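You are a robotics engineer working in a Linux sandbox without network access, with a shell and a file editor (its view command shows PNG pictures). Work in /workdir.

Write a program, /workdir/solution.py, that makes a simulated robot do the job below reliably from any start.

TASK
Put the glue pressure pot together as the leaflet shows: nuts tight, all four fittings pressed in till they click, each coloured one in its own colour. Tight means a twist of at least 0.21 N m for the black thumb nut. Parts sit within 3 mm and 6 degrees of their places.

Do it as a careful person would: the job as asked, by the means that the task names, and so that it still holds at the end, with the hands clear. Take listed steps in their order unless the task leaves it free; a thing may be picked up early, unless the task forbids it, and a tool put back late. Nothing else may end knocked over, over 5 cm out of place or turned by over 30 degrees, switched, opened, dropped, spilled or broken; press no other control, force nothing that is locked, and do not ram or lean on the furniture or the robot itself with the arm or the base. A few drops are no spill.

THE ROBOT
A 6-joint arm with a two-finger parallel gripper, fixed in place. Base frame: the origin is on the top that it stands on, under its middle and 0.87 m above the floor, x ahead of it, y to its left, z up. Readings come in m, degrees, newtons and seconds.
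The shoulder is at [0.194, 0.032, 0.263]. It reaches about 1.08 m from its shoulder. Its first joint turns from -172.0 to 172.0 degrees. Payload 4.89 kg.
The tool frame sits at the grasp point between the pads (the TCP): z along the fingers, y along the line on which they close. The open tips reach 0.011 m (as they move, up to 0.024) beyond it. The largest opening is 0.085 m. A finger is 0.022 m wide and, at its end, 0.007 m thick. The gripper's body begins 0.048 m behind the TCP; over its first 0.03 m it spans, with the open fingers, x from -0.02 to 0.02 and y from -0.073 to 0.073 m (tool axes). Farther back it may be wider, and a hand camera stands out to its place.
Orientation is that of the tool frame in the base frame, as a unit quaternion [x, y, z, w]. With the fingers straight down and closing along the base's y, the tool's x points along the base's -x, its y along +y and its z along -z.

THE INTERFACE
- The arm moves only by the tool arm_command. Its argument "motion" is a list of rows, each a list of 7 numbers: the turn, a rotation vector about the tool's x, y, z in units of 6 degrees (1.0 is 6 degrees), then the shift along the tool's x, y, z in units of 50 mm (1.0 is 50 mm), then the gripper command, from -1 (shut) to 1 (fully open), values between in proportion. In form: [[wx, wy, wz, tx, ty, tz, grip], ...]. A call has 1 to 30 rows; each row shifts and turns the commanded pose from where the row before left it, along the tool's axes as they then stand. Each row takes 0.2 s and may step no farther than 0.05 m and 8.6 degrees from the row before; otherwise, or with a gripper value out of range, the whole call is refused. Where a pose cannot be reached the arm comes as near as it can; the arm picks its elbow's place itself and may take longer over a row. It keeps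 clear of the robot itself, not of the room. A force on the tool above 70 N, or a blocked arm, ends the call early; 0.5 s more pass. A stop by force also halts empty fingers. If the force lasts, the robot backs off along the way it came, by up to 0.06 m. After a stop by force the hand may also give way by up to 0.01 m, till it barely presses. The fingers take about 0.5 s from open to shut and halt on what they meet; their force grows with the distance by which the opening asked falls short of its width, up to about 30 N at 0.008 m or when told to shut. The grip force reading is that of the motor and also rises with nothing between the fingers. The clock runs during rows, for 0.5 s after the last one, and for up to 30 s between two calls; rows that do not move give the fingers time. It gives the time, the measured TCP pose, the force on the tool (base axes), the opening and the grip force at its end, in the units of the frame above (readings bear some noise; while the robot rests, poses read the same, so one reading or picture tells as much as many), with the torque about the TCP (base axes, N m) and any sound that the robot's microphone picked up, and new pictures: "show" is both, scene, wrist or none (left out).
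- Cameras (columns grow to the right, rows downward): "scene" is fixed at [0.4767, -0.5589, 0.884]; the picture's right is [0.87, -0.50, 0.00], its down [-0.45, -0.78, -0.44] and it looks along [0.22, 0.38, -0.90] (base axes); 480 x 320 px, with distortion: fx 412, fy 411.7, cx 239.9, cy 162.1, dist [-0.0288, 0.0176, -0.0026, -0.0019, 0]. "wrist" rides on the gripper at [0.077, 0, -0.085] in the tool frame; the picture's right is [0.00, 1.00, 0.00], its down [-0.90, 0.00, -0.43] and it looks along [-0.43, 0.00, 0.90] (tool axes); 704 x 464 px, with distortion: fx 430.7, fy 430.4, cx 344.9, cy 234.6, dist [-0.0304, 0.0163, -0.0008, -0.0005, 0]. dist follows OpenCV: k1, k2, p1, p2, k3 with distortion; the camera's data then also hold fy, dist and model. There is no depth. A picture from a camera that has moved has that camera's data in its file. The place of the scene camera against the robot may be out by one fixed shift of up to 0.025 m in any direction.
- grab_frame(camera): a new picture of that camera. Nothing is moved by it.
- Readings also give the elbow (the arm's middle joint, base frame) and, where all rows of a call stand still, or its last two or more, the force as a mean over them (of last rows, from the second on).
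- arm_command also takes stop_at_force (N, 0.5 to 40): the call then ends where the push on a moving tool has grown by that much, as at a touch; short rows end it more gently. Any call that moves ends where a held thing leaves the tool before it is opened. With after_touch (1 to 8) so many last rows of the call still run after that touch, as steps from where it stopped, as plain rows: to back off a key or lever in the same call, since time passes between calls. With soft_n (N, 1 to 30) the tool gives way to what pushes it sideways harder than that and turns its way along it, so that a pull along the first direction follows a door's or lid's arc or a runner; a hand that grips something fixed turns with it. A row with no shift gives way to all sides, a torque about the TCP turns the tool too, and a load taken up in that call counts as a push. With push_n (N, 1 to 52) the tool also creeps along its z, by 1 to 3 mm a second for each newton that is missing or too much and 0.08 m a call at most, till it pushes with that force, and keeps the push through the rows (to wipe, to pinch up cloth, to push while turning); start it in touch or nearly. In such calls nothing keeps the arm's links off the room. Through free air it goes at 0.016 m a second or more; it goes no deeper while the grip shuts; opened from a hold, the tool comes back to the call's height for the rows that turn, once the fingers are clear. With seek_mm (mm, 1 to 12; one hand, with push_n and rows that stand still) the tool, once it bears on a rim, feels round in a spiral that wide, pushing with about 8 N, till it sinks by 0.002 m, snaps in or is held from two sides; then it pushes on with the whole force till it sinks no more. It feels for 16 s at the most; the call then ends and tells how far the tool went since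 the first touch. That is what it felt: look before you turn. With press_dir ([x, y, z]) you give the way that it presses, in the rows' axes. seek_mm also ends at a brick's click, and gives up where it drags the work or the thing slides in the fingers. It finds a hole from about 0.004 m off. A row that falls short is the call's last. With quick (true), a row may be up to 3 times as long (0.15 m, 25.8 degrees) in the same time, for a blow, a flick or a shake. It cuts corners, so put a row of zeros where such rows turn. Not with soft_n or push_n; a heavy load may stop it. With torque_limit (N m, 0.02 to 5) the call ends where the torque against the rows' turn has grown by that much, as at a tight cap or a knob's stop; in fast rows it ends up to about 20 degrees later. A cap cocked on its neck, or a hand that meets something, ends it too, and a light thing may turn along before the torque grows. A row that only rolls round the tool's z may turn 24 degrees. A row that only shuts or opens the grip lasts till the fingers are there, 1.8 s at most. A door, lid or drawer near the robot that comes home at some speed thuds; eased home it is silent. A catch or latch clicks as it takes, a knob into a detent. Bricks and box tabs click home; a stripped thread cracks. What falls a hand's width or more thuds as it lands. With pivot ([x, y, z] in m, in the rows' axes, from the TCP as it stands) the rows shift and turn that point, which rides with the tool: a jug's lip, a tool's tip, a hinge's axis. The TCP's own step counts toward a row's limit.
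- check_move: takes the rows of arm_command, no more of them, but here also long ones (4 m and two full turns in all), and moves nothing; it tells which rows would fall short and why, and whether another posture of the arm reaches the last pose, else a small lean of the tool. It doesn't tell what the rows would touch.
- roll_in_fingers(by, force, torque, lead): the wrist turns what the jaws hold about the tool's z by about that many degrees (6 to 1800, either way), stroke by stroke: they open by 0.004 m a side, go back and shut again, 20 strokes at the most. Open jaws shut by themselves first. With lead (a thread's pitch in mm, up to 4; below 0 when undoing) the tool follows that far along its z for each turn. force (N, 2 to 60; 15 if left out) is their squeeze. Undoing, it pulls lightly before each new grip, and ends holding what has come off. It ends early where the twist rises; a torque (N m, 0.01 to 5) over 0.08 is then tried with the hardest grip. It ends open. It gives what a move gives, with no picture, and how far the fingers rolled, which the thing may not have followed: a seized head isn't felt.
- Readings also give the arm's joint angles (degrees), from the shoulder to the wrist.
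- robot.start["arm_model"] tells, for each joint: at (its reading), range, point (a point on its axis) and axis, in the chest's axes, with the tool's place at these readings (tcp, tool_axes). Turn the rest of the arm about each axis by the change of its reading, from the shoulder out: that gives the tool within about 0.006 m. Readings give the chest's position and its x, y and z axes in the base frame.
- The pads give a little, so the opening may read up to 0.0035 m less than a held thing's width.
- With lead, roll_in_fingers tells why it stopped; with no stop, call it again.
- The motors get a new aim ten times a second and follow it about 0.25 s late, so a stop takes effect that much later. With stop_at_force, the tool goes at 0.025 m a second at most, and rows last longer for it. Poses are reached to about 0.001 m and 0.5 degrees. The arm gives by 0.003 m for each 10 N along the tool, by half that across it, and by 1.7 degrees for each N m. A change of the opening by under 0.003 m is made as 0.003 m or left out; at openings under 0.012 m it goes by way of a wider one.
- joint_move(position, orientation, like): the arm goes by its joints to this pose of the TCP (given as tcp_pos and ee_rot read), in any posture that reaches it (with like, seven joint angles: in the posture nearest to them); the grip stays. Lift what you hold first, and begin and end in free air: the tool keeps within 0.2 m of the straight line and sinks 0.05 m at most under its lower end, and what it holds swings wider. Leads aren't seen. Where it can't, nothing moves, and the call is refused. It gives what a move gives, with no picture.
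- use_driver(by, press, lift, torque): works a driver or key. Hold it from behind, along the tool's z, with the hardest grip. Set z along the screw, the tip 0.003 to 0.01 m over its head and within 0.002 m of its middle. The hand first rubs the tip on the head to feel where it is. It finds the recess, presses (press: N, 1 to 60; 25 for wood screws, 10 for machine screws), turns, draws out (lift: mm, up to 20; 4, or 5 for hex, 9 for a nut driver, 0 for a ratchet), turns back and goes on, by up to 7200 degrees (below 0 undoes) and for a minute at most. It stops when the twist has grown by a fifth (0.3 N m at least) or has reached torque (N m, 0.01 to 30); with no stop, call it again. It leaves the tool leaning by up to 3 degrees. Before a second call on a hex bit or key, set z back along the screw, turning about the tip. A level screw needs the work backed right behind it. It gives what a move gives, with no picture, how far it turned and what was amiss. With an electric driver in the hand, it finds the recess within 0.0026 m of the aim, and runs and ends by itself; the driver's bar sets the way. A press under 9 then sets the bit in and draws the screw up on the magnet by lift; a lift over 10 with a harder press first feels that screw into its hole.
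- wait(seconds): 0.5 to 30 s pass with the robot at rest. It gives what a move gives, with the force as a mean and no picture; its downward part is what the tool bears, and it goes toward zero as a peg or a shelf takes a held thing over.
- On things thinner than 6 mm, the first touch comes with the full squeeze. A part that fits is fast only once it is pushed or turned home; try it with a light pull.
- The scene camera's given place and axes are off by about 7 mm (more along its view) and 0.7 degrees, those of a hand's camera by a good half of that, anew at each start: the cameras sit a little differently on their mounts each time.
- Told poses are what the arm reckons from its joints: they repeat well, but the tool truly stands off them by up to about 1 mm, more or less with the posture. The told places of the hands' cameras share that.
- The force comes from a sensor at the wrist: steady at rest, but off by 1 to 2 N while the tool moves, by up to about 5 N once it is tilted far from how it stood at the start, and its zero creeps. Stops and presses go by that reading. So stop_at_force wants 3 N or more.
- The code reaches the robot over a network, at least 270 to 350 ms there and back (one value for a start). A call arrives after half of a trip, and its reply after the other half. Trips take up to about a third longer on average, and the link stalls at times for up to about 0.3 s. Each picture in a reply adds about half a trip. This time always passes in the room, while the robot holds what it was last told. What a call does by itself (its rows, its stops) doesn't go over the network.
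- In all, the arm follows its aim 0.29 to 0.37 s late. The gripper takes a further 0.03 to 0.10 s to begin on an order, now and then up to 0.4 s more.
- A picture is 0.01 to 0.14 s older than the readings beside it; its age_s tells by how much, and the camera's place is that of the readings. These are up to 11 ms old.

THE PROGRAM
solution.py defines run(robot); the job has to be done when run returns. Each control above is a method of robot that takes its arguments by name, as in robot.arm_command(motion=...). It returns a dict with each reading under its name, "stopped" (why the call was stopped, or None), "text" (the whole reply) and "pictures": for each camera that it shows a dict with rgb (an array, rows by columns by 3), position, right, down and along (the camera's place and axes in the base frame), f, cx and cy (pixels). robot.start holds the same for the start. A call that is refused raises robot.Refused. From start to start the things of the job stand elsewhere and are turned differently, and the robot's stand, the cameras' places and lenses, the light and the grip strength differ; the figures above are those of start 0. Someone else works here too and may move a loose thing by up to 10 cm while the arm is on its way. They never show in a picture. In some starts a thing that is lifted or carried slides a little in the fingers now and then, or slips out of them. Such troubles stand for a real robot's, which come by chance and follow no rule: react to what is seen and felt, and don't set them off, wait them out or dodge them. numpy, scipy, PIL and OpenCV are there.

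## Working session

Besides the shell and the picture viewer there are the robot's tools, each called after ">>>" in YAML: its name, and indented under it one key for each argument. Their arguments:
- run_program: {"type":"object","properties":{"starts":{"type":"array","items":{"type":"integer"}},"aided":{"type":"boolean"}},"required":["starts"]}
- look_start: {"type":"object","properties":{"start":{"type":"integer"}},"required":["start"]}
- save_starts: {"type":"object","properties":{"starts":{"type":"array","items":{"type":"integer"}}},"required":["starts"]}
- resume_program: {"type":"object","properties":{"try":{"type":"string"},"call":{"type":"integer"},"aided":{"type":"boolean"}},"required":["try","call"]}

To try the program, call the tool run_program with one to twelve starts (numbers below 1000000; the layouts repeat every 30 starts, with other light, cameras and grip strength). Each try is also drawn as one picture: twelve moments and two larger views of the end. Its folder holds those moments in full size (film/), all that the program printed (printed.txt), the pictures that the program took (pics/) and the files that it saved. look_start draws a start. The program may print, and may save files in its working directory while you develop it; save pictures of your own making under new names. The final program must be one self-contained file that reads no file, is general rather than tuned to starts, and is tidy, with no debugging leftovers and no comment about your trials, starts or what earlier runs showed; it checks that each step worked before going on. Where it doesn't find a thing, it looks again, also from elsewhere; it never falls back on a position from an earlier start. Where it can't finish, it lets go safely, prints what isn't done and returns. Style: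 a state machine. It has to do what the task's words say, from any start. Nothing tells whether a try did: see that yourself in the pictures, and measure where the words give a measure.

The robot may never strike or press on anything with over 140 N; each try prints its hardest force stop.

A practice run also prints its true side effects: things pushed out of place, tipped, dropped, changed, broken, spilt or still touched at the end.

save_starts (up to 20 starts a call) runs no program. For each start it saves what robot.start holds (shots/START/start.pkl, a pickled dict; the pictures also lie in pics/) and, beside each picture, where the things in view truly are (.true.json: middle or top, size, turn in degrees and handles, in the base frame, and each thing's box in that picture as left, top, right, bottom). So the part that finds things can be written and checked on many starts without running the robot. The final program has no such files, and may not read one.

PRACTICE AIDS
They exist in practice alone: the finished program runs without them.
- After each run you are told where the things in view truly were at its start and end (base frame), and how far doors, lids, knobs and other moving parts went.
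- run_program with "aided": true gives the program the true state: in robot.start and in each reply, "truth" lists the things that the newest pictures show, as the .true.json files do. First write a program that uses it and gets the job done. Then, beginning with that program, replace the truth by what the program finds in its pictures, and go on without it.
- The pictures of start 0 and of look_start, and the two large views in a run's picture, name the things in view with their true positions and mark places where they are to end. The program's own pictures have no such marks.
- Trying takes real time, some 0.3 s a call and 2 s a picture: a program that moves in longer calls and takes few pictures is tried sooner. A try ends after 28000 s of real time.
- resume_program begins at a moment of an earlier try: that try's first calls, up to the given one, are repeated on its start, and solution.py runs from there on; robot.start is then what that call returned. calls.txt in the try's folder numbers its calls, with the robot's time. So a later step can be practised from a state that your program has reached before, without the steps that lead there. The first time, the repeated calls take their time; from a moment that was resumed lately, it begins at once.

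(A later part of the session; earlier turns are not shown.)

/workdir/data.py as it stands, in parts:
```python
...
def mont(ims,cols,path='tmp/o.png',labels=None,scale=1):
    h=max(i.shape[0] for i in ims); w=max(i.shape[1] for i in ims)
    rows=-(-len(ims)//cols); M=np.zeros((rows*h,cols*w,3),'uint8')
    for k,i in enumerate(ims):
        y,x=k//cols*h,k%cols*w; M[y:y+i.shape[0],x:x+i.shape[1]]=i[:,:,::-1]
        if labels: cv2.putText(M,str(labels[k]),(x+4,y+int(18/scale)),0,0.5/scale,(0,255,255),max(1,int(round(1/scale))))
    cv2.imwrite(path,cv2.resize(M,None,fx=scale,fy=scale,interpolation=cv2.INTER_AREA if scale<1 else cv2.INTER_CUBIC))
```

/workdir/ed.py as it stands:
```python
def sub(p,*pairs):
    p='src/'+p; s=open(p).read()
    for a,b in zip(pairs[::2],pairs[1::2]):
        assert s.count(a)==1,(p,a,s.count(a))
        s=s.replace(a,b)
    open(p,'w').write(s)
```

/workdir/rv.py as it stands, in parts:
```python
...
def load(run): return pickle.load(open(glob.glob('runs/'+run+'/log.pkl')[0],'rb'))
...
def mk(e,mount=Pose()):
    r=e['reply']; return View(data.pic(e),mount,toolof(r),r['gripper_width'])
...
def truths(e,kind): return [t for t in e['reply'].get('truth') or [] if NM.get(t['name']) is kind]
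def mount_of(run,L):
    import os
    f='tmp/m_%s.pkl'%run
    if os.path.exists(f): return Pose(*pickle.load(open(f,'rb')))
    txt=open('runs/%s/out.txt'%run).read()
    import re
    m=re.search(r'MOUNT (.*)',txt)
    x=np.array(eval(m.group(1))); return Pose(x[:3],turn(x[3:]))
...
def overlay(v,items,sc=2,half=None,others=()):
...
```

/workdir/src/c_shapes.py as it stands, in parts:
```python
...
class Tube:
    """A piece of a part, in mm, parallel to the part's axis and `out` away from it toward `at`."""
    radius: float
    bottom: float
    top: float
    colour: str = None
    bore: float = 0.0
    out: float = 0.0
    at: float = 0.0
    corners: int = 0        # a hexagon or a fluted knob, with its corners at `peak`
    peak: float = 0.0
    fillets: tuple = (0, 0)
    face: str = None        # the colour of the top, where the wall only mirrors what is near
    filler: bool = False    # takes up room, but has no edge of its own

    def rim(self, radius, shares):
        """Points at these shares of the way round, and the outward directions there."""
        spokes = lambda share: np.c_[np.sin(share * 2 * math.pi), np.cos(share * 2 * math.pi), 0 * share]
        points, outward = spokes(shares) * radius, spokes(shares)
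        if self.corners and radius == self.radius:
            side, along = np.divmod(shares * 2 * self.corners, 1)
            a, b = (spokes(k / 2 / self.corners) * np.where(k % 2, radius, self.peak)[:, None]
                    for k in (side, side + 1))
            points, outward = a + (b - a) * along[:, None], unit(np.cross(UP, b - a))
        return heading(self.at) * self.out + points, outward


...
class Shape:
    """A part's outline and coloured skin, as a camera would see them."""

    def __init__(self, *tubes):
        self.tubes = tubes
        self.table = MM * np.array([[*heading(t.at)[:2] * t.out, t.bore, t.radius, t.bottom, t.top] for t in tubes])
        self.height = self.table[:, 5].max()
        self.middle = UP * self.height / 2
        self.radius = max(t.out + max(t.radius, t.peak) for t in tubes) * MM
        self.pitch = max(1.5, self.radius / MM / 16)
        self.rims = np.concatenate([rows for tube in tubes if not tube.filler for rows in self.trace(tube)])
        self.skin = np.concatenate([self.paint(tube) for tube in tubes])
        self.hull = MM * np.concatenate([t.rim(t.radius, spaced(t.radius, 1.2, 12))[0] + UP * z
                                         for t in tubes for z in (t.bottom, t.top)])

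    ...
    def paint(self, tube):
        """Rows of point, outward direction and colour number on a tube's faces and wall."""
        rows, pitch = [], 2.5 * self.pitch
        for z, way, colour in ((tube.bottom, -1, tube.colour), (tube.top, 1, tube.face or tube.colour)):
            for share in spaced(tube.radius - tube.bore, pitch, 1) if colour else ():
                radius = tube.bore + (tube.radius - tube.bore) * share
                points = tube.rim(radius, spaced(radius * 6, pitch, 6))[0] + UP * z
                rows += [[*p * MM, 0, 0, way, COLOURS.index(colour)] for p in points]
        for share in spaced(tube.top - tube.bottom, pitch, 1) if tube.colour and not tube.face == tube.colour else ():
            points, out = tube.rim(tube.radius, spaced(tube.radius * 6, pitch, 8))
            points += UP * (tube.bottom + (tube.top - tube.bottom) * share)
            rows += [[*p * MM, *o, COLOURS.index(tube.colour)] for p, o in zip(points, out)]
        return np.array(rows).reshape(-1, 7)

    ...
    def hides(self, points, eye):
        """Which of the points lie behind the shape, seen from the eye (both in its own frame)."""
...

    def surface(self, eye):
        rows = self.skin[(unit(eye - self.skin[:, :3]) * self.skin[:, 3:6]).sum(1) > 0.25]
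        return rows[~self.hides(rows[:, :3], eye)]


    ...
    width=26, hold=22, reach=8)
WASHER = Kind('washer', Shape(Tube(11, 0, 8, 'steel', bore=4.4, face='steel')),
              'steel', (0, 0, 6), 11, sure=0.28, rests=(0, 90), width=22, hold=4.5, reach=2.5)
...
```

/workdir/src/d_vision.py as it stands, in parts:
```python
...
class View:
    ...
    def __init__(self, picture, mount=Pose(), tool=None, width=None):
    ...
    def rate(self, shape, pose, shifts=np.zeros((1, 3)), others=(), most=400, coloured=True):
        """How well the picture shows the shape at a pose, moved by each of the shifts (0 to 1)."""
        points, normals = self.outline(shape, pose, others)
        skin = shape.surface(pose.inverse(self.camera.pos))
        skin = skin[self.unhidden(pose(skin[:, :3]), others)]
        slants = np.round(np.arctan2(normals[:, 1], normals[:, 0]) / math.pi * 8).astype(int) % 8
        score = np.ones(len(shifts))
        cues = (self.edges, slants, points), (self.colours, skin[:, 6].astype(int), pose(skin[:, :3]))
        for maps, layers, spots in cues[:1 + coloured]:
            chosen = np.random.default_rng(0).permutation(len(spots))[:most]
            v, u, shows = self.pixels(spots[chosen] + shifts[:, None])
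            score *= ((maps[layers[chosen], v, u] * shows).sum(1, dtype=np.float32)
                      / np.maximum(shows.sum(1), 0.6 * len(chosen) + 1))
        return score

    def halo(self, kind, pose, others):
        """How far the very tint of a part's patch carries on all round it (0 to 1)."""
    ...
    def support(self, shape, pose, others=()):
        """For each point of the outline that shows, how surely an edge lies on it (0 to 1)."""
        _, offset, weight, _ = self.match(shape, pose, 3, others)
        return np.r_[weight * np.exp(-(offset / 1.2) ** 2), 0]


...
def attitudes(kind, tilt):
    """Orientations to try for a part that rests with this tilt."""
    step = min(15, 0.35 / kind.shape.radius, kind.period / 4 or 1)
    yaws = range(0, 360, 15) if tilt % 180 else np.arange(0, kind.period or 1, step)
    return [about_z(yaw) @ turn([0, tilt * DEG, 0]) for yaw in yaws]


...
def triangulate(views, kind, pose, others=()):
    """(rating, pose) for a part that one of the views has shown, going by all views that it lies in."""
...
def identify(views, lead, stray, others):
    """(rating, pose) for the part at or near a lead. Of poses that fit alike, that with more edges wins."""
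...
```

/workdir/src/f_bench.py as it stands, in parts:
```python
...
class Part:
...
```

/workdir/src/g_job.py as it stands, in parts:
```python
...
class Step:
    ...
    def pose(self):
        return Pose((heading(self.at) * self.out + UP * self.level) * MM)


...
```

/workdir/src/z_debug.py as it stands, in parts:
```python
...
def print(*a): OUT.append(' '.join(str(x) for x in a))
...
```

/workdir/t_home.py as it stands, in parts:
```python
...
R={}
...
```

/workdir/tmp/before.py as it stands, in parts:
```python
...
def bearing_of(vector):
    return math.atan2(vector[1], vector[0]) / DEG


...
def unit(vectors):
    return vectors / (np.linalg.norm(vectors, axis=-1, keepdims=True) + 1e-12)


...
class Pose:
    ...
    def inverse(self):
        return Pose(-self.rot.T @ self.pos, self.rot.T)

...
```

```bash
cd /workdir && sed -n 300,570p src/g_job.py; cat rv.py mm.py
```

```text
    def locate(self):
        """Measure the part from two sides, or if it has strayed, from more of the sides that the pot leaves open."""
        if not self.part:
            return State.SEARCH if self.leads else self.lose(self.arm.tool.pos)
        bench, lead, kind = self.bench, self.part, self.part.kind
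        stray, inward = lead not in bench.homes, bench.pot.pos - lead.middle
        facing = (bearing_of(inward) - self.arm.kinematics.bearing(lead.middle)
                  if stray and length(inward[:2]) < 0.16 else 0)
        distance, self.arm.opening = 0.26 if kind.shape.radius > 0.03 else 0.19, 50 * MM
        angles = (((-45, 1, -5), (45, 1, -5)) if not stray else
                  ((-80, 1.3, 0), (-25, 1, 15), (25, 1.5, -10), (80, 1, 5)) if length(inward[:2]) > 0.05 else
                  ((-80, 1.3, -10), (0, 1.3, -22), (80, 1.3, -10)))
        views = list(self.looks([(lead.middle, facing + yaw + 5 * self.setbacks, farther * distance, lean)
                                 for yaw, farther, lean in angles]))
        rating, pose = identify(views, lead, stray, bench.around(lead.middle, but=lead))
        bench.loose = [part for part in bench.loose if part is not lead]
        if rating < (kind.sure if lead.foot[2] < bench.floor + 0.05 else SURE_ON_POT):
            return self.lose(lead.middle) if self.leads is None else State.SEARCH
        if kind is GAUGE and pose.tilt < 8:
            pose = pose.spun(needle_yaw(views[-1], pose) - pose.yaw)
        lead.pose = pose
        self.leads, self.part = None, bench.note(kind, pose)
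        self.ledges = bench.ledges(views, self.part)
        if self.in_seat(pose):
            bench.loose.remove(self.part)
            self.enter(pose)
            return self.tick_off(pose)
        return State.APPROACH

    def search(self):
        """Follow up the next thing that looks like the lost part."""
        lead = next(self.leads, None)
        if not lead:
            self.part, self.setbacks = None, self.setbacks + PATIENCE // 2
            raise Setback(f'the {self.step.kind.name} is nowhere to be seen')
        self.part = self.bench.note(lead.kind, lead.pose)
        return State.LOCATE

    def approach(self):
        """Choose a grasp, go just above it, and see that the part is still there."""
        part, shape = self.part, self.part.kind.shape
        for self.stage, berths in list(enumerate(self.berths()))[part.pose.tilt > 8:]:
            tool = berths and self.planner.grasp(part, berths, self.shunned, self.ledges)
            if tool:
                break
        else:
            raise Setback(f'there is no way to take the {part.kind.name}')
        self.grip = tool.inverse @ part.pose
        self.shunned.append(tool.rot[:, 1])
        self.arm.opening = part.kind.spread(self.grip)
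        view = self.go(hover(tool, hand_points(self.arm.opening), part), look=True)
        others = self.bench.around(part.middle, but=part)
        pose = fit([view], shape, part.pose, (2, 2, 1, 0.3, 0.3, 2), others, windows=(8, 6, 4, 3, 2, 2))
        support = view.support(shape, pose, others)
        if support.mean() < 0.25 and len(support) > 15:
            self.shunned.pop()
            raise Setback(f'the {part.kind.name} is not where it was')
        self.goal, part.pose = tool + (pose.pos - part.pose.pos), pose
        return State.GRASP

    def grasp(self):
        """Come down over the part, close on it and ease it up. If a finger lands on a board's edge, hold it higher."""
        arm, kind, span = self.arm, self.part.kind, self.part.kind.span(self.grip)
        if arm.feel(self.goal, 6, 5 * MM):
            if arm.tool.pos[2] - self.goal.pos[2] > 10 * MM:
                raise Setback(f'something is in the way of the {kind.name}')
            arm.glide(arm.tool + UP * (tip(span) - tip(arm.width) + 0.5 * MM))
        arm.grip(0)
        if abs(arm.width - span) > 4.5 * MM:
            raise Setback(f'the fingers did not close on the {kind.name}')
        self.grip, self.origin = arm.tool.inverse @ self.part.pose, arm.tool
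        self.grip.pos[1] = (self.goal.inverse @ self.part.pose).pos[1]
        self.bench.loose.remove(self.part)
        arm.holding, arm.clicked = span, False
        if arm.feel(arm.tool + UP * 8 * MM, 15, 2 * MM):
            arm.let_go(kind.spread(self.grip))
            self.bench.loose.append(self.part)
            raise Setback(f'the {kind.name} is stuck')
        self.goal, self.tried = None, False
        return State.CARRY

    def carry(self):
        """Bring the part over its berth, high enough to pass over all that is there."""
        self.choose_berth()
        height = max((self.berth.entry + 20) * MM, headroom(self.goal(self.load), self.bench.tubes()))
        self.view = self.go(self.goal + UP * height, look=True)
        return State.AIM

    def aim(self):
        """See the part in the fingers and its seat in one picture, and line them up."""
        arm, kind = self.arm, self.part.kind
        for _ in range(5):
            if self.view.exposed(kind.shape, self.held, self.bench.things()) > 0.7:
                support, pose = in_hand(self.view, kind, self.held)
                if support >= kind.plain:
                    self.grip = arm.tool.inverse @ pose
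                elif self.berth.final:
                    print(f'The {kind.name} sits badly in the fingers.')
                    self.stage, self.goal = 1, None
                    return State.CARRY
            if self.berth.final:
                self.track(self.view, [(kind.shape, self.held)])
            self.choose_berth()
            above = self.goal + UP * (self.berth.entry + 5) * MM
            off = length(above(self.grip.pos) - self.held.pos), length(turn_of(above.rot @ arm.tool.rot.T)) / DEG
            if off[0] < 1.5 * MM and off[1] < 1.5:
                break
            self.view = arm.glide(above, look=True) if off[0] < 30 * MM and off[1] < 14 else self.go(above, look=True)
        return State.SEAT

    def seat(self):
        """Lower the part till it bears, and feel for the way in if it has caught on the rim."""
        arm, berth, kind = self.arm, self.berth, self.part.kind

        def caught():
            return (arm.tool.pos[2] - self.goal.pos[2]) / MM > max(3.3, min(berth.entry / 3, 5), berth.drop)

        if not arm.feel(self.goal + UP * (-5 if berth.final else -15) * MM, 4) and berth.final and kind is NUT:
            self.stage, self.goal = 1, None
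            raise Setback('the nut does not bear on its stud')
        if berth.entry and caught():
            arm.seek(2.5 if kind is LID else 4)
            arm.feel(arm.tool + UP * (self.goal.pos[2] - 5 * MM - arm.tool.pos[2]), 5)
            if caught():
                raise Setback(f'the {kind.name} does not go in')
        if not berth.final:
            return State.RELEASE
        return State.THREAD if kind is NUT else State.PRESS if kind in FITTINGS else State.RELEASE

    def thread(self):
        """Start the nut on its stud, and try it with a light pull."""
        arm = self.arm
        arm.screw(240, self.held)
        start = arm.tool
        arm.feel(start + UP * 5 * MM, 4, MM)
        if arm.tool.pos[2] - start.pos[2] > 2.5 * MM:
            self.goal = None
            raise Setback('the nut did not take the thread')
        return State.RELEASE

    def press(self):
        self.arm.feel(self.arm.tool + UP * -13 * MM, 32, MM)
        return State.RELEASE

    def release(self):
        kind, pose = self.part.kind, self.goal @ self.grip
        self.arm.let_go(kind.loosened(self.grip))
        if not self.berth.final:
            self.part, self.shunned = self.bench.note(kind, pose), []
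            raise Setback(f'the {kind.name} has been put down, to be taken anew')
        self.enter(pose)
        self.rise()
        return State.CHECK

    def check(self):
        """See that the part sits in its place: from above, and from the sides if that does not show it."""
        bench, part, kind = self.bench, self.part, self.part.kind
        self.arm.opening = WIDEST
        target = bench.pot((part.pose.pos + UP * 0.11) / 2)
        for view in self.looks([(target, 0, 0.24, -18), (target, -70, 0.24, 10), (target, 70, 0.24, 10)]):
            if kind is not LID:
                self.track(view)
            pose, others = bench.pot @ part.pose, [(other.kind.shape, other.pose) for other in bench.assembly[:-1]]
            if kind is LID:
                pose = settle(view, kind.shape, pose, 15 * MM, 0, others, coloured=False)[1]
                pose = pose.spun(twist(view, kind.shape, pose, others))
            pose = fit([view], kind.shape, pose, (2, 2, 1, 1, 1, 2), others)
            if self.in_seat(pose) and view.support(kind.shape, pose, others).mean() > kind.plain:
                return self.tick_off(pose)
        bench.fitted.remove(part)
        self.fallback, self.part = State.LOCATE, bench.note(kind, bench.pot @ part.pose)
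        raise Setback(f'the {kind.name} does not seem to be in its place')

    def press_top(self):
        """Press a fitting that has not clicked home with the tips of the shut fingers."""
        arm, bench = self.arm, self.bench
        top = (bench.pot @ self.part.pose)(UP * self.part.kind.shape.height)
        tools = [Pose(top + UP * tip(0), hand(arm.kinematics.bearing(top) + yaw)) for yaw in range(-90, 90, 15)]
        tool = max(tools, key=lambda tool: clearance((tool + UP * 12 * MM)(hand_points(0.0)), bench.tubes()))
        arm.grip(0)
        self.go(tool + UP * 12 * MM)
        arm.feel(tool + UP * -20 * MM, 40, 1.5 * MM)
        self.rise()
        if not arm.clicked:
            raise Setback(f'the {self.part.kind.name} has not clicked')
        return State.CHECK

    def tighten(self):
        """Run all nuts down, tighten them, and go round once more to see that each still takes the twist."""
        nuts = [part for part in self.bench.fitted if part.kind is NUT]
        for torque, nut in itertools.product((SNUG, TIGHT), nuts):
            self.drive(nut, torque)
        if max(self.drive(nut, TIGHT) for nut in nuts) > 120:
            raise Setback('a nut did not stay tight')
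        self.tightened = True
        return State.NEXT_STEP

    def drive(self, nut, torque):
        """Turn a nut till it takes the torque; gives the degrees that the fingers rolled."""
        arm, bench, total = self.arm, self.bench, 0.0

        def over():
            place = bench.pot(nut.pose.pos + UP * (NUT.hold - NUT.reach) * MM)
            return Pose(place + UP * tip(NUT.width * MM), hand(arm.kinematics.bearing(place)))

        arm.opening = NUT.spread(Pose())
        self.track(self.go(over() + UP * 30 * MM, look=True))
        arm.feel(over(), 6, 5 * MM)
        if arm.tool.pos[2] - over().pos[2] > 3 * MM:
            raise Setback('something is in the way of a nut')
        for _ in range(5):
            rolled, tight = arm.roll(900, torque)
            total += rolled
            nut.pose.pos[2] = max(NUT_DOWN, nut.pose.pos[2] - rolled / 360 * THREAD * MM)
            if tight:
                self.rise()
                return total
        raise Setback('a nut turns without getting tight')

    # ---- trouble, and the end

    def back_off(self):
        """Get clear after a setback. A held part is tried once more, and then put down to be taken anew."""
        arm = self.arm
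        if arm.holding:
            if self.tried:
                self.stage, self.goal = max(self.stage, 1), None
            self.tried = True
            self.rise()
            return State.CARRY
        if arm.opening < 10 * MM and self.part:
            arm.let_go(self.part.kind.spread(self.grip))
        self.rise()
        if self.fallback is State.LOCATE and self.part not in self.bench.loose:
            self.lose(arm.tool.pos)
        return State.FIND_POT if self.bench.homes else self.fallback

    def find_pot(self):
        """See where the pot stands, for it may have been pushed; then take the step up again."""
        base = self.bench.base
        for view in self.sweep(base.middle):
            with suppress(Setback):
                self.track(view)
                return self.fallback
            for rating, pose in find(view, base.kind, base.foot, 0.2, count=3)[:1]:
                if rating > base.kind.sure:
                    self.bench.move_base(base.pose.spun(wrap(pose.yaw - base.pose.yaw, base.kind.period))
                                         + (pose.pos - base.pose.pos) * [1, 1, 0])
                    self.track(self.look(self.bench.base.middle, 0, 0.28, -10))
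                    return self.fallback
        raise Setback('the pot is nowhere to be seen')

    def give_up(self):
        """Put what is in the fingers back where it came from."""
        if self.arm.holding:
            self.go(self.origin + UP * 45 * MM)
            self.arm.feel(self.origin + UP * -10 * MM, 4)
            self.arm.let_go(self.part.kind.loosened(self.grip))
        return State.FINISH

    def finish(self):
        self.rise()
        self.arm.glide(self.arm.tool + UP * 0.08)
        return self.report()


def run(robot):
    Job(robot).run()
# helpers for new-style logs
import sys,glob,pickle,time,numpy as np,cv2,data
exec(compile(''.join(open(f).read() for f in sorted(glob.glob('src/[a-g]_*.py'))),'job','exec'),globals())
np.set_printoptions(suppress=True,linewidth=200)
NM={'pressure pot':POT,'glue strainer':STRAINER,'lid gasket':GASKET,'pressure pot lid':LID,'thick washer':WASHER,'black thumb nut':NUT,'blue air regulator':REGULATOR,'black pressure gauge':GAUGE,'red safety valve':VALVE,'brass riser pipe':RISER}
def load(run): return pickle.load(open(glob.glob('runs/'+run+'/log.pkl')[0],'rb'))
def toolof(r): return Pose(r['tcp_pos'],Rotation.from_quat(r['ee_rot']).as_matrix())
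def mk(e,mount=Pose()):
    r=e['reply']; return View(data.pic(e),mount,toolof(r),r['gripper_width'])
def tpose(t):
    k=NM[t['name']]; p=np.array(t['centre'],float); p[2]-=k.shape.height/2
    return Pose(p+heading(t['yaw']-90)*{POT:.0095,LID:.012}.get(k,0),about_z(t['yaw']))
def truths(e,kind): return [t for t in e['reply'].get('truth') or [] if NM.get(t['name']) is kind]
def mount_of(run,L):
    import os
    f='tmp/m_%s.pkl'%run
    if os.path.exists(f): return Pose(*pickle.load(open(f,'rb')))
    txt=open('runs/%s/out.txt'%run).read()
    import re
    m=re.search(r'MOUNT (.*)',txt)
    x=np.array(eval(m.group(1))); return Pose(x[:3],turn(x[3:]))
def gam(im,g=0.75): return (255*(im/255.)**g).astype('uint8')
def overlay(v,items,sc=2,half=None,others=()):
    im=cv2.resize(gam(v.rgb),None,fx=sc,fy=sc,interpolation=cv2.INTER_CUBIC)
    for sh,p in items:
        P,_=v.outline(sh,p,others); ok=v.pixels(P)[2]; uv=(v.project(P[ok])[0]+0.5)*sc-0.5
        for q in uv: cv2.circle(im,(int(round(q[0])),int(round(q[1]))),1,(0,255,0),-1)
    if half:
        c=((v.project(items[0][1](items[0][0].middle))[0]+0.5)*sc); h=int(half*sc)
        im=cv2.getRectSubPix(im,(2*h,2*h),(float(c[0]),float(c[1])))
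    return im
if __name__=='__main__':
    # rv.py run cols scale idx...
    L=load(sys.argv[1]); ids=sys.argv[4:]
    ims=[]
    for i in ids:
        e=L[int(i.rstrip('s'))]; im=gam(data.pic(e,'scene' if i.endswith('s') else 'wrist')['rgb']); ims.append(cv2.resize(im,(704,464)))
    data.mont(ims,int(sys.argv[2]),labels=['%s %s'%(i,L[int(i.rstrip('s'))]['tag']) for i in ids],scale=float(sys.argv[3]))
# mm.py cols scale run:idx ...   montage over several runs
from rv import *
ims=[];lab=[];C={}
for a in sys.argv[3:]:
    run,i=a.split(':'); L=C.setdefault(run,None) or load(run); C[run]=L; cam='scene' if i.endswith('s') else 'wrist'; i=int(i.rstrip('s'))
    while cam not in L[i]['reply']['pictures']: i-=1
    e=L[i]; ims.append(cv2.resize(gam(data.pic(e,cam)['rgb']),(704,464))); lab.append('%s:%d %s'%(run[4:],i,e['tag']))
data.mont(ims,int(sys.argv[1]),labels=lab,scale=float(sys.argv[2]))
```

```bash
cd /workdir && export OMP_NUM_THREADS=1 OPENBLAS_NUM_THREADS=1 && python mm.py 3 0.75 028_start58:90 028_start58:91 028_start58:92 028_start58:93 028_start58:94 028_start58:214 028_start58:215 028_start58:216 028_start58:217 && sed -n '/#8[0-9] /,/#9[5-9] /p' runs/028_start58/out.txt | head -30; cat src/z_debug.py
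```

```text
locate    washer   #81 t400 c6.7 r0.81 [ 0.635 -0.012 -0.118] err [0.3 0.7 0.3] tilt 3/0 yaw -93
approach  washer   #82 t414 c1.3 s0.59 [ 0.635 -0.012 -0.118] err [0.2 0.6 0.2] tilt 3/0 yaw -93 stage 0 yaw -7 lean 3
grasp     washer   #85 t420 c0.0  w 21.5 grip 35
       stopped in row 8: the held thing left the tool; the commanded pose is  [0.9, 1.2, -0.4]
CARRY: the part slipped out of the fingers
find_pot  washer   #89 t431 c0.3 s0.81 s0.81 err [ 1.7  2.4 -0.2] tilt 0/0 yaw 0 leaflet 543
locate    washer   #89 t431 c0.0  
search    washer   #90 t435 c2.3  [ 0.651 -0.104 -0.121] err [ 0.5  2.7 -1.2] tilt 0/90 yaw -10
locate    washer   #94 t456 c8.5 r0.24 [ 0.651 -0.104 -0.121] err [ 0.5  2.7 -1.2] tilt 0/90 yaw -10
search    washer   #94 t456 c0.0  [ 0.793 -0.194  0.002] err [-12.5   6.9   7. ] tilt 0/0 yaw 28
locate    washer   #99 t488 c5.8 r0.00 [ 0.793 -0.194  0.002] err [-12.5   6.9   7. ] tilt 0/0 yaw 28


# ================================================================ development wrapper
import pickle, time, traceback, builtins
NM = {'pot':'pressure pot','strainer':'glue strainer','gasket':'lid gasket','lid':'pressure pot lid','washer':'thick washer','thumb nut':'black thumb nut',
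      'blue regulator':'blue air regulator','black gauge':'black pressure gauge','red valve':'red safety valve','riser pipe':'brass riser pipe'}
DROP = {} and dict(strainer=.6, gasket=.6, lid=.4, washer=.5, nut=.5, pipe=.7, regulator=.7, gauge=.7, valve=.7)
T0 = time.time(); LOG = []; TRUTH = {}; OUT = []; DBG = dict(state='', n=0, dropped=[])
def print(*a): OUT.append(' '.join(str(x) for x in a))
class Spy:
    def __init__(s, r):
        s.r, s.start, s.Refused = r, r.start, r.Refused
        s.keep('start', {}, r.start)
    def keep(s, name, kw, rep):
        e = dict(rep); e['pictures'] = {k: dict(c, rgb=cv2.imencode('.png', c['rgb'])[1]) for k, c in (rep.get('pictures') or {}).items()}
        LOG.append(dict(call=name, kw=kw, tag=DBG['state'], name=DBG.get('kind'), reply=e))
        for n in {t['name'] for t in rep.get('truth') or []}: TRUTH[n] = [t for t in rep['truth'] if t['name'] == n]
    def __getattr__(s, name):
        def f(**kw):
            job = DBG['job']
            assert len(LOG) < 620 and time.time() - T0 < 3300, 'test cap'
            if DROP and name == 'arm_command' and DBG['state'] == 'carry' and job.step not in DBG['dropped']:
                DBG['dropped'].append(job.step)
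                if DBG['rng'].random() < DROP.get(job.step.kind.name.split()[-1], 0):
                    rows = [list(r) for r in kw['motion'][:min(len(kw['motion']), int(DBG['rng'].integers(7, 12)))]]
                    for r in rows[-2:]: r[6] = min(1.0, 2 * (job.arm.holding + 8 * MM) / WIDEST - 1)
                    s.keep(name, dict(motion=rows), s.r.arm_command(motion=rows, show='none'))
                    kw = dict(motion=[[0] * 6 + [-1]] * 3, show='both')
                    print('Forced drop of the', job.step.kind.name)
            rep = getattr(s.r, name)(**kw); s.keep(name, kw, rep)
            tx = [l[:60] for l in rep['text'].split('\n') if l.startswith(('heard', 'the tool went'))]
            if name != 'arm_command': print('      roll', rep.get('fingers rolled'), rep['stopped'], rep['wrist_torque'], rep['wrist_force'], *tx)
            elif tx or 'push_n' in kw or (rep['stopped'] and 'as much as' not in rep['stopped']): print('      ', *tx, str(rep['stopped'])[:70], rep['wrist_force'])
            return rep
        return f
def err(kind, pose):
    T = TRUTH.get(NM[kind.name])
    if not T: return ''
    c = pose(kind.shape.middle - heading(270) * {'pot': .0095, 'lid': .012}.get(kind.name, 0))
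    t = min(T, key=lambda t: length(c - t['centre']))
    return 'err %s tilt %.0f/%s yaw %.0f' % (((c - t['centre']) / MM).round(1), pose.tilt, t['tilt'], wrap(pose.yaw - t['yaw'], kind.period or 360))
def spy_on(name):
    inner = getattr(Job, name)
    def outer(s):
        DBG['state'] = name; DBG['kind'] = s.steps[0].kind.name if s.steps else None; t0 = time.process_time(); n0 = len(LOG); x = ''
        try:
            nxt = inner(s); p = s.part
            if name in ('survey', 'orient', 'take_stock', 'find_pot'): x = err(POT, s.bench.pot) + ' leaflet %d' % len(s.bench.leaflet)
            if name == 'take_stock': x += ''.join('\n      %s %s' % (q.kind.name, err(q.kind, q.pose)) for q in s.bench.loose)
            if name == 'calibrate': x = 'floor %.1f MOUNT %s' % (s.bench.floor / MM, np.r_[s.arm.mount.pos, turn_of(s.arm.mount.rot)].round(5).tolist())
            if name in ('locate', 'search', 'approach') and p: x = '%s %s' % (p.middle.round(3), err(p.kind, p.pose))
            if name == 'approach': x += ' stage %d yaw %.0f lean %.0f' % (s.stage, split(s.goal.rot)[0], slant(s.goal.rot))
            if name == 'grasp': x = 'w %.1f grip %.0f' % (s.arm.width / MM, s.arm.reply['grasp_force'])
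            if name == 'aim' and s.goal: x = 'held %s | pot %s | yaw %.0f lean %.0f' % (err(p.kind, s.held), err(POT, s.bench.pot), split(s.goal.rot)[0], slant(s.goal.rot))
            if name in ('seat', 'thread', 'press'): x = 'at %s F %s' % (((s.held.pos - s.goal(s.grip.pos)) / MM).round(1), s.arm.reply['wrist_force'])
            if name == 'check':
                x = 'miss %s %s' % (min(((p.pose.pos - k.pose.pos) / MM for k in STEPS if k.kind is p.kind), key=length).round(1), err(p.kind, s.bench.pot @ p.pose))
            return nxt
        finally:
            if name not in ('next_step', 'back_off', 'carry', 'release'): print('%-9s %-8s #%d t%.0f c%.1f %s %s' % (name, (DBG['kind'] or '').split()[-1:] and DBG['kind'].split()[-1], len(LOG) - 1, s.arm.reply['t'], time.process_time() - t0, ' '.join(NOTES), x))
            NOTES.clear()
    setattr(Job, name, outer)
NOTES = []; SALT = 2
_give_up = Job.give_up
def give_up(s):
    nxt = _give_up(s)
    if DROP and s.steps and s.step.kind is not LID and s.bench.homes and s.fallback is not State.TIGHTEN:
        print('Skipped the', s.step.kind.name); s.rise(); kind = s.steps.pop(0).kind
        if kind in (WASHER, NUT): s.tightened = True; s.steps = [k for k in s.steps if k.kind not in (NUT, WASHER)]
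        return State.NEXT_STEP
    return nxt
Job.give_up = give_up
_next_step = Job.next_step
def next_step(s):
    if DROP and s.steps and DBG['rng'].random() < 0.12:
        print('Forced shift of the pot'); s.bench.pot = s.bench.pot.spun(DBG['rng'].normal() * 5) + heading(DBG['rng'].uniform(0, 360)) * 0.022
    return _next_step(s)
Job.next_step = next_step
for st in State: spy_on(st.name.lower())
def noting(name, fmt, states):
    inner = globals()[name]
    def outer(*a, **k):
        r = inner(*a, **k)
        if DBG['state'] in states: NOTES.append(fmt(r))
        return r
    globals()[name] = outer
noting('identify', lambda r: 'r%.2f' % r[0], ('locate',))
noting('in_hand', lambda r: 'h%.2f' % r[0], ('aim',))
_support = View.support
def support(s, shape, pose, others=()):
    r = _support(s, shape, pose, others)
    if len(others) or DBG['state'] in ('approach', 'calibrate'): NOTES.append('s%.2f' % r.mean())
    return r
View.support = support
def run(robot):
    np.set_printoptions(suppress=True)
    try:
        DBG['rng'] = np.random.default_rng(int(abs(robot.start['tcp_pos'][0]) * 1e4 + robot.start['pictures']['scene']['rgb'].sum()) + SALT)
        DBG['job'] = job = Job(Spy(robot)); job.run()
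        DBG['state'] = 'end'; job.arm.follow([job.arm.tool], 'both')
    except Exception:
        print(traceback.format_exc())
    finally:
        pickle.dump(LOG, open('log.pkl', 'wb'))
        open('out.txt', 'w').write('\n'.join(OUT) + '\n')
        builtins.print('\n'.join(l[:70] for l in OUT if l[:1].isupper())[-250:])
```

View /workdir/tmp/o.png

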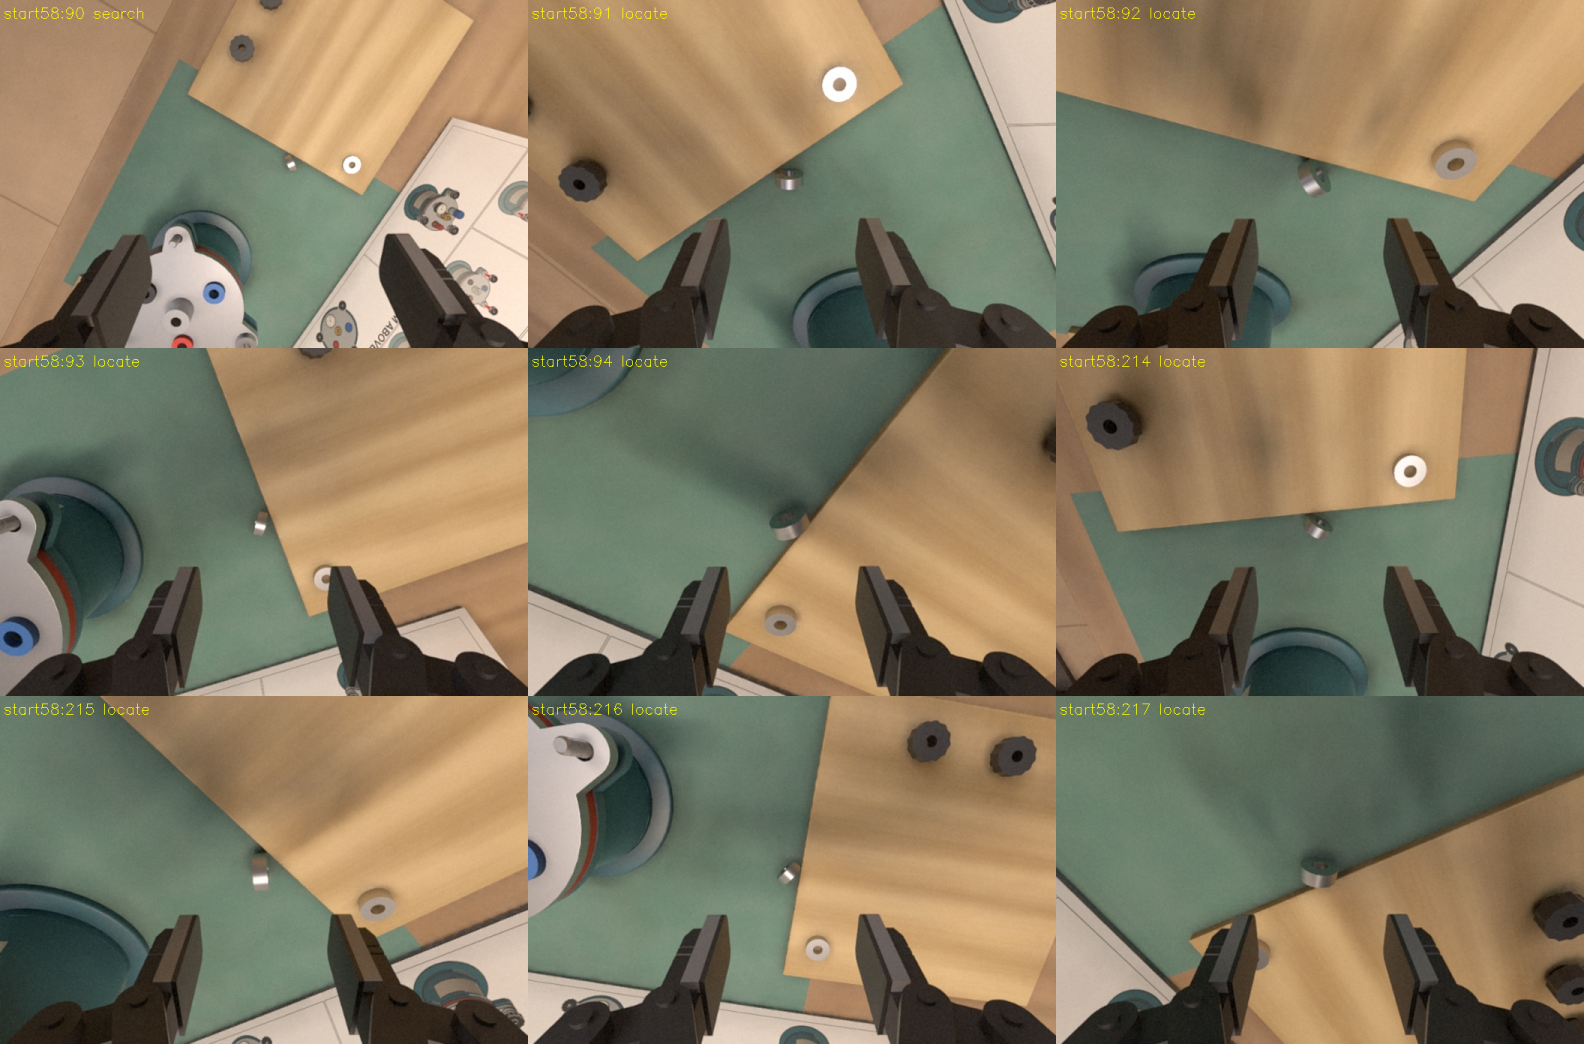

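```bash
cd /workdir && export OMP_NUM_THREADS=1 OPENBLAS_NUM_THREADS=1 && cat t_false.py t_rock.py t_home.py; cat > t_edge.py <<'E'
from rv import *
run='028_start58'; L=load(run); M=mount_of(run,L)
for ids in ([91,92,93,94],[214,215,216,217]):
    V=[mk(L[i],M) for i in ids]
    t=[t for t in truths(L[ids[0]],WASHER) if t['tilt']>45][0]; print(t)
    lead=Part(WASHER,Pose([0.651,-0.104,-0.125]))
    r,p=identify(V,lead,True,[])
    print(r,p(WASHER.shape.middle),p.tilt,bearing_of(p.axis))
    for v in V: print('  edges %.2f all %.2f halo %.2f support %.2f'%(v.rate(WASHER.shape,p,coloured=False)[0],v.rate(WASHER.shape,p)[0],v.halo(WASHER,p,[]),v.support(WASHER.shape,p).mean()))
    best=max((triangulate(V,WASHER,Pose(np.array(t['centre'])-R@WASHER.shape.middle,R)) for R in attitudes(WASHER,90)),key=lambda e:e[0])
    r,p=best;print(r,p(WASHER.shape.middle),p.tilt,bearing_of(p.axis))
    for v in V: print('  edges %.2f all %.2f halo %.2f support %.2f'%(v.rate(WASHER.shape,p,coloured=False)[0],v.rate(WASHER.shape,p)[0],v.halo(WASHER,p,[]),v.support(WASHER.shape,p).mean()))
    ims=globals().setdefault('ims',[]); ims+=[overlay(v,[(WASHER.shape,p)],5,40) for v in V]
data.mont(ims,4,scale=1)
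E
python t_edge.py
```

```text
# every stray locate in the logs with rating, room and truth
from rv import *
from t_loc import things
import re
only=sys.argv[1].split(',')
for run in sys.argv[2:]:
    L=load(run); M=mount_of(run,L); lines=open('runs/%s/out.txt'%run).read().split('\n'); done=[]
    for k,l in enumerate(lines):
        if not l.startswith('locate') or not (lines[k-1].startswith(('search',))): continue
        i=int(re.search(r'#(\d+)',l).group(1)); i0=int(re.search(r'#(\d+)',lines[k-1]).group(1))
        ids=[j for j in range(i0+1,i+1) if L[j]['tag']=='locate' and L[j]['reply']['pictures']][-4:]
        if not ids: continue
        kind=[x for x in NM.values() if x.name==L[ids[0]]['name']][0]
        if only!=['all'] and kind.name.split()[-1] not in only: continue
        m=re.search(r'\[(.*?)\]',lines[k-1])
        if not m: continue
        lead=np.array([float(x) for x in m.group(1).split()])
        if any(k2 is kind and length(lead-q)<0.004 for k2,q in done): continue
        done.append((kind,lead))
        T=things(L,i,kind,lead); pot=tpose(T['pressure pot'][0])
        if length((lead-pot.pos)[:2])>0.13: continue
        tt=min([t for j in ids for t in truths(L[j],kind)],key=lambda t:length(t['centre']-lead),default=None)
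        views=[mk(L[j],M) for j in ids]
        b=Bench(-0.122); b.pot=pot
        allt=[t for e in L[:i+1] for t in e['reply'].get('truth') or []]
        for s in STEPS:
            at=(pot@s.pose)(s.kind.shape.middle)
            if any(NM.get(t['name']) is s.kind and length(t['centre']-at)<(0.016 if s.kind is LID else 0.01) and t['tilt']<3 for t in allt): b.fitted.append(Part(s.kind,s.pose+UP*(-7.8*MM*(s.kind is NUT and kind in FITTINGS))))
        others=b.things()
        foot=np.r_[lead[:2],-0.125 if lead[2]<-0.05 else -0.009]; t0=time.process_time()
        r,p=identify(views,Part(kind,Pose(foot)),True,others)
        if not p: continue
        bulk=p(kind.shape.bulk); ov=sum(o.kind.shape.contains(o.pose.inverse(bulk)).mean() for o in b.assembly); c=p(kind.shape.middle)
        print(run[1:],i,kind.name.split()[-1],'r%.2f ov%.2f t%.0f'%(r,ov,p.tilt),'rad %.0f z %.0f'%(length((c-pot.pos)[:2])/MM,(Part(kind,p).foot-pot.pos)[2]/MM),'e%.0f'%(length(c-tt['centre'])/MM) if tt else '','old',*re.findall(r'r(0\.\d+)',l),flush=True)
# identify on logged stray views, against truth
from rv import *
from t_loc import things
import re
only=sys.argv[1].split(',')
_rock=rock; B=[]
def rock(v,k,b,o): B.append(b); return _rock(v,k,b,o)
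for run in sys.argv[2:]:
    L=load(run); M=mount_of(run,L); lines=open('runs/%s/out.txt'%run).read().split('\n'); done=[]
    for k,l in enumerate(lines):
        if not l.startswith('locate') or not (lines[k-1].startswith(('search','seat'))): continue
        i=int(re.search(r'#(\d+)',l).group(1)); j=i; ids=[]
        i0=int(re.search(r'#(\d+)',lines[k-1]).group(1))
        ids=[j for j in range(i0+1,i+1) if L[j]['tag']=='locate' and L[j]['reply']['pictures']][-3:]
        if not ids: continue
        kind=[x for x in NM.values() if x.name==L[ids[0]]['name']][0]
        if only!=['all'] and kind.name.split()[-1] not in only: continue
        m=re.search(r'\[(.*?)\]',lines[k-1] if lines[k-1].startswith('search') else l)
        if not m: continue
        lead=np.array([float(x) for x in m.group(1).split()])
        tt=min([t for j in ids for t in truths(L[j],kind)],key=lambda t:length(t['centre']-lead),default=None)
        if not tt or length((tt['centre']-lead)[:2])>0.03 or (kind,tuple(tt['centre'])) in done: continue
        done.append((kind,tuple(tt['centre'])))
        views=[mk(L[j],M) for j in ids]
        T=things(L,i,kind,lead); others=[(NM[n].shape,tpose(t)) for n in T if n in NM for t in T[n] if t['tilt']<5 and (NM[n] is not kind or length(t['centre']-np.array(tt['centre']))>0.015) and length((t['centre']-lead)[:2])<0.2]
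        foot=np.r_[lead[:2],-0.125 if lead[2]<-0.05 else -0.009]; t0=time.process_time(); B.clear()
        r,p=identify(views,Part(kind,Pose(foot)),True,others)
        f=lambda r,p:'%.2f t%.0f e%.0f'%(r,p.tilt,length(p(kind.shape.middle)-tt['centre'])/MM) if p else 'none'
        print(run[1:],i,kind.name.split()[-1],'true',tt['tilt'],'|',f(*B[0]) if B else '','->',f(r,p),'%.0fs'%(time.process_time()-t0),flush=True)
# old and new credit of true parts in the home locate views
from rv import *
def old(self,kind,pose,others):
    ring = disc(1, 0.125)
    ring = ring[np.linalg.norm(ring, axis=1) > 0.87] @ self.camera.rot.T * 1.75 * kind.size * MM + pose(np.array(kind.patch) * MM)
    v, u, shows = self.pixels(ring)
    unknown = shows & self.unhidden(2 * ring - self.camera.pos, others)
    return (self.colours[COLOURS.index(kind.colour)][v, u] * unknown).sum(dtype=float) / max(shows.sum(), 1)
R={}
for run in sys.argv[1:]:
    L=load(run); M=mount_of(run,L); i=0
    for i in range(2,len(L)):
        if L[i]['tag']=='approach' and L[i-1]['tag']=='locate':
            j=i-1; E=[]
            while L[j]['tag']=='locate':
                if L[j]['reply']['pictures']: E.append(L[j])
                j-=1
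            if L[j]['tag']=='search' or len(E)!=2: continue
            kind=[x for x in NM.values() if x.name==L[i]['name']][0]; V=[mk(e,M) for e in E]
            T=[t for t in truths(E[0],kind) if t['tilt']<3 and t['centre'][2]<-.05]
            if not T: continue
            p=min((tpose(t) for t in T),key=lambda p:length(V[0].project(p.pos)[0]-[345,235]))
            others=[(kind.holder,p)] if kind.holder else []
            r,p=triangulate(V,kind,p,others)
            R.setdefault(kind.name,[]).append((np.mean([v.rate(kind.shape,p,others=others)[0] for v in V]),np.mean([v.rate(kind.shape,p,others=others)[0]*(1-old(v,kind,p,others)) for v in V]),r,kind.sure))
for k,x in R.items():
    x=np.array(x); print('%-15s n%3d sure %.2f'%(k,len(x),x[0,3]),' | '.join('%s %.2f %.2f %.2f'%(n,*np.percentile(x[:,j],[0,10,50])) for j,n in enumerate(('raw','old','new'))))
{'name': 'thick washer', 'centre': [0.651, -0.107, -0.12], 'size': [0.022, 0.022, 0.008], 'yaw': 10.0, 'tilt': 90, 'foot_top_z': [-0.134, -0.105]}
0.2433069091755017 [ 0.65148249 -0.10643124 -0.12015424] 31.930759003938356 -79.36831398038795
  edges 0.46 all 0.42 halo 0.03 support 0.37
  edges 0.26 all 0.21 halo 0.03 support 0.21
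  edges 0.32 all 0.22 halo 0.09 support 0.17
  edges 0.38 all 0.17 halo 0.00 support 0.24
0.11871445186365052 [ 0.65159797 -0.10463503 -0.1221671 ] 90.15052037555314 -149.87937020635786
  edges 0.25 all 0.00 halo 0.00 support 0.24
  edges 0.25 all 0.15 halo 0.02 support 0.19
  edges 0.32 all 0.27 halo 0.09 support 0.21
  edges 0.22 all 0.09 halo 0.01 support 0.18
{'name': 'thick washer', 'centre': [0.651, -0.107, -0.12], 'size': [0.022, 0.022, 0.008], 'yaw': 10.0, 'tilt': 90, 'foot_top_z': [-0.134, -0.105]}
0.26527909224723767 [ 0.65099117 -0.10532943 -0.11936216] 46.69476343347912 73.84237741731347
  edges 0.38 all 0.21 halo 0.04 support 0.35
  edges 0.29 all 0.23 halo 0.07 support 0.25
  edges 0.44 all 0.38 halo 0.05 support 0.32
  edges 0.33 all 0.29 halo 0.00 support 0.24
0.11696525218088748 [ 0.65069625 -0.10580529 -0.12112625] 90.18712668615987 164.21044160582198
  edges 0.29 all 0.18 halo 0.02 support 0.22
  edges 0.27 all 0.15 halo 0.05 support 0.13
  edges 0.32 all 0.00 halo 0.05 support 0.14
  edges 0.29 all 0.15 halo 0.00 support 0.24
```

View /workdir/tmp/o.png

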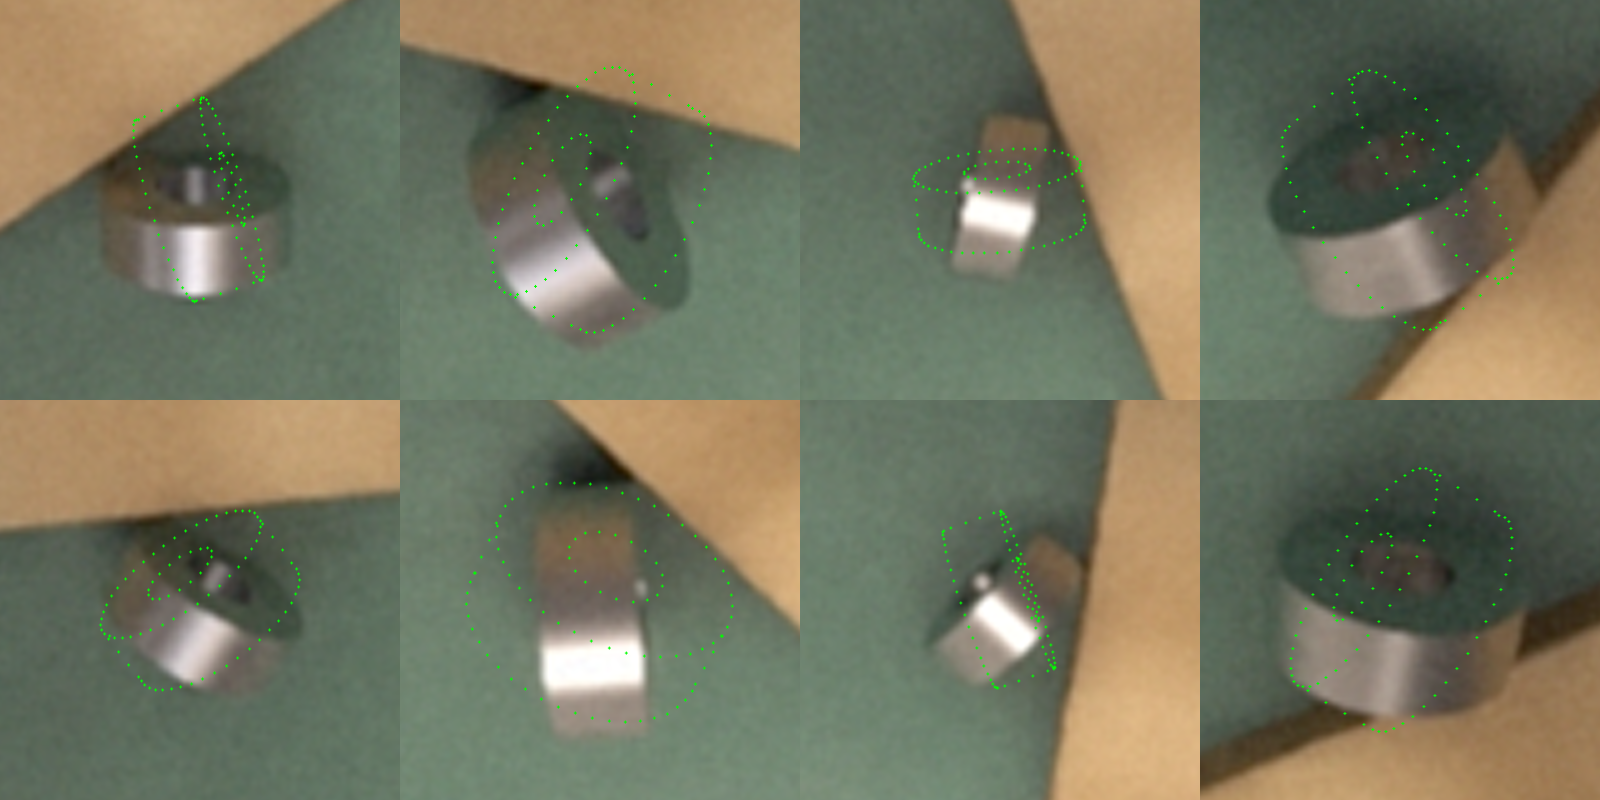

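```bash
cd /workdir && export OMP_NUM_THREADS=1 OPENBLAS_NUM_THREADS=1 && cat ed.py && python - <<'E'
from ed import sub
sub('c_shapes.py',
'''    def __init__(self, *tubes):
        self.tubes = tubes
''','''    def __init__(self, *tubes, polished=False):
        self.tubes, self.polished = tubes, polished
''',
'''if tube.colour and not tube.face == tube.colour else ():''','''if tube.colour else ():''',
'''    def surface(self, eye):
        rows = self.skin[(unit(eye - self.skin[:, :3]) * self.skin[:, 3:6]).sum(1) > 0.25]
        return rows[~self.hides(rows[:, :3], eye)]
''','''    def surface(self, eye, up):
        """The rows of the skin that show. A polished part has its colour only where it mirrors what is overhead."""
        sight, outward = unit(eye - self.skin[:, :3]), self.skin[:, 3:6]
        facing = (sight * outward).sum(1, keepdims=True)
        rows = self.skin[(facing[:, 0] > 0.25) & (((2 * facing * outward - sight) @ up > 0) | (not self.polished))]
        return rows[~self.hides(rows[:, :3], eye)]
''',
'''Shape(Tube(11, 0, 8, 'steel', bore=4.4, face='steel')),''','''Shape(Tube(11, 0, 8, 'steel', bore=4.4), polished=True),''',
'''    face: str = None        # the colour of the top, where the wall only mirrors what is near''','''    face: str = None        # the colour of the top, where the rest has none of its own''')
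sub('d_vision.py','''shape.surface(pose.inverse(self.camera.pos))''','''shape.surface(pose.inverse(self.camera.pos), pose.rot[2])''')
E
python t_edge.py
```

```text
def sub(p,*pairs):
    p='src/'+p; s=open(p).read()
    for a,b in zip(pairs[::2],pairs[1::2]):
        assert s.count(a)==1,(p,a,s.count(a))
        s=s.replace(a,b)
    open(p,'w').write(s)
{'name': 'thick washer', 'centre': [0.651, -0.107, -0.12], 'size': [0.022, 0.022, 0.008], 'yaw': 10.0, 'tilt': 90, 'foot_top_z': [-0.134, -0.105]}
0.5111911209857425 [ 0.65113647 -0.10594293 -0.11987627] 90.93710284324288 101.35580645477053
  edges 0.55 all 0.55 halo 0.01 support 0.56
  edges 0.58 all 0.57 halo 0.03 support 0.57
  edges 0.48 all 0.46 halo 0.11 support 0.36
  edges 0.60 all 0.54 halo 0.02 support 0.54
0.5107634990575542 [ 0.65113302 -0.1059144  -0.11991153] 90.56122863901062 101.85400569800748
  edges 0.54 all 0.54 halo 0.01 support 0.55
  edges 0.58 all 0.57 halo 0.03 support 0.57
  edges 0.49 all 0.47 halo 0.11 support 0.36
  edges 0.60 all 0.54 halo 0.02 support 0.54
{'name': 'thick washer', 'centre': [0.651, -0.107, -0.12], 'size': [0.022, 0.022, 0.008], 'yaw': 10.0, 'tilt': 90, 'foot_top_z': [-0.134, -0.105]}
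0.4538652355146506 [ 0.65096784 -0.10587346 -0.11954593] 89.67483160711564 101.40318466651384
  edges 0.53 all 0.53 halo 0.03 support 0.54
  edges 0.47 all 0.43 halo 0.05 support 0.40
  edges 0.47 all 0.46 halo 0.05 support 0.41
  edges 0.58 all 0.46 halo 0.01 support 0.54
0.45100014466486255 [ 0.65091076 -0.10577241 -0.11948513] 89.4952820584214 102.17782191089928
  edges 0.53 all 0.53 halo 0.03 support 0.52
  edges 0.45 all 0.41 halo 0.05 support 0.37
  edges 0.50 all 0.48 halo 0.05 support 0.45
  edges 0.57 all 0.46 halo 0.01 support 0.54
```

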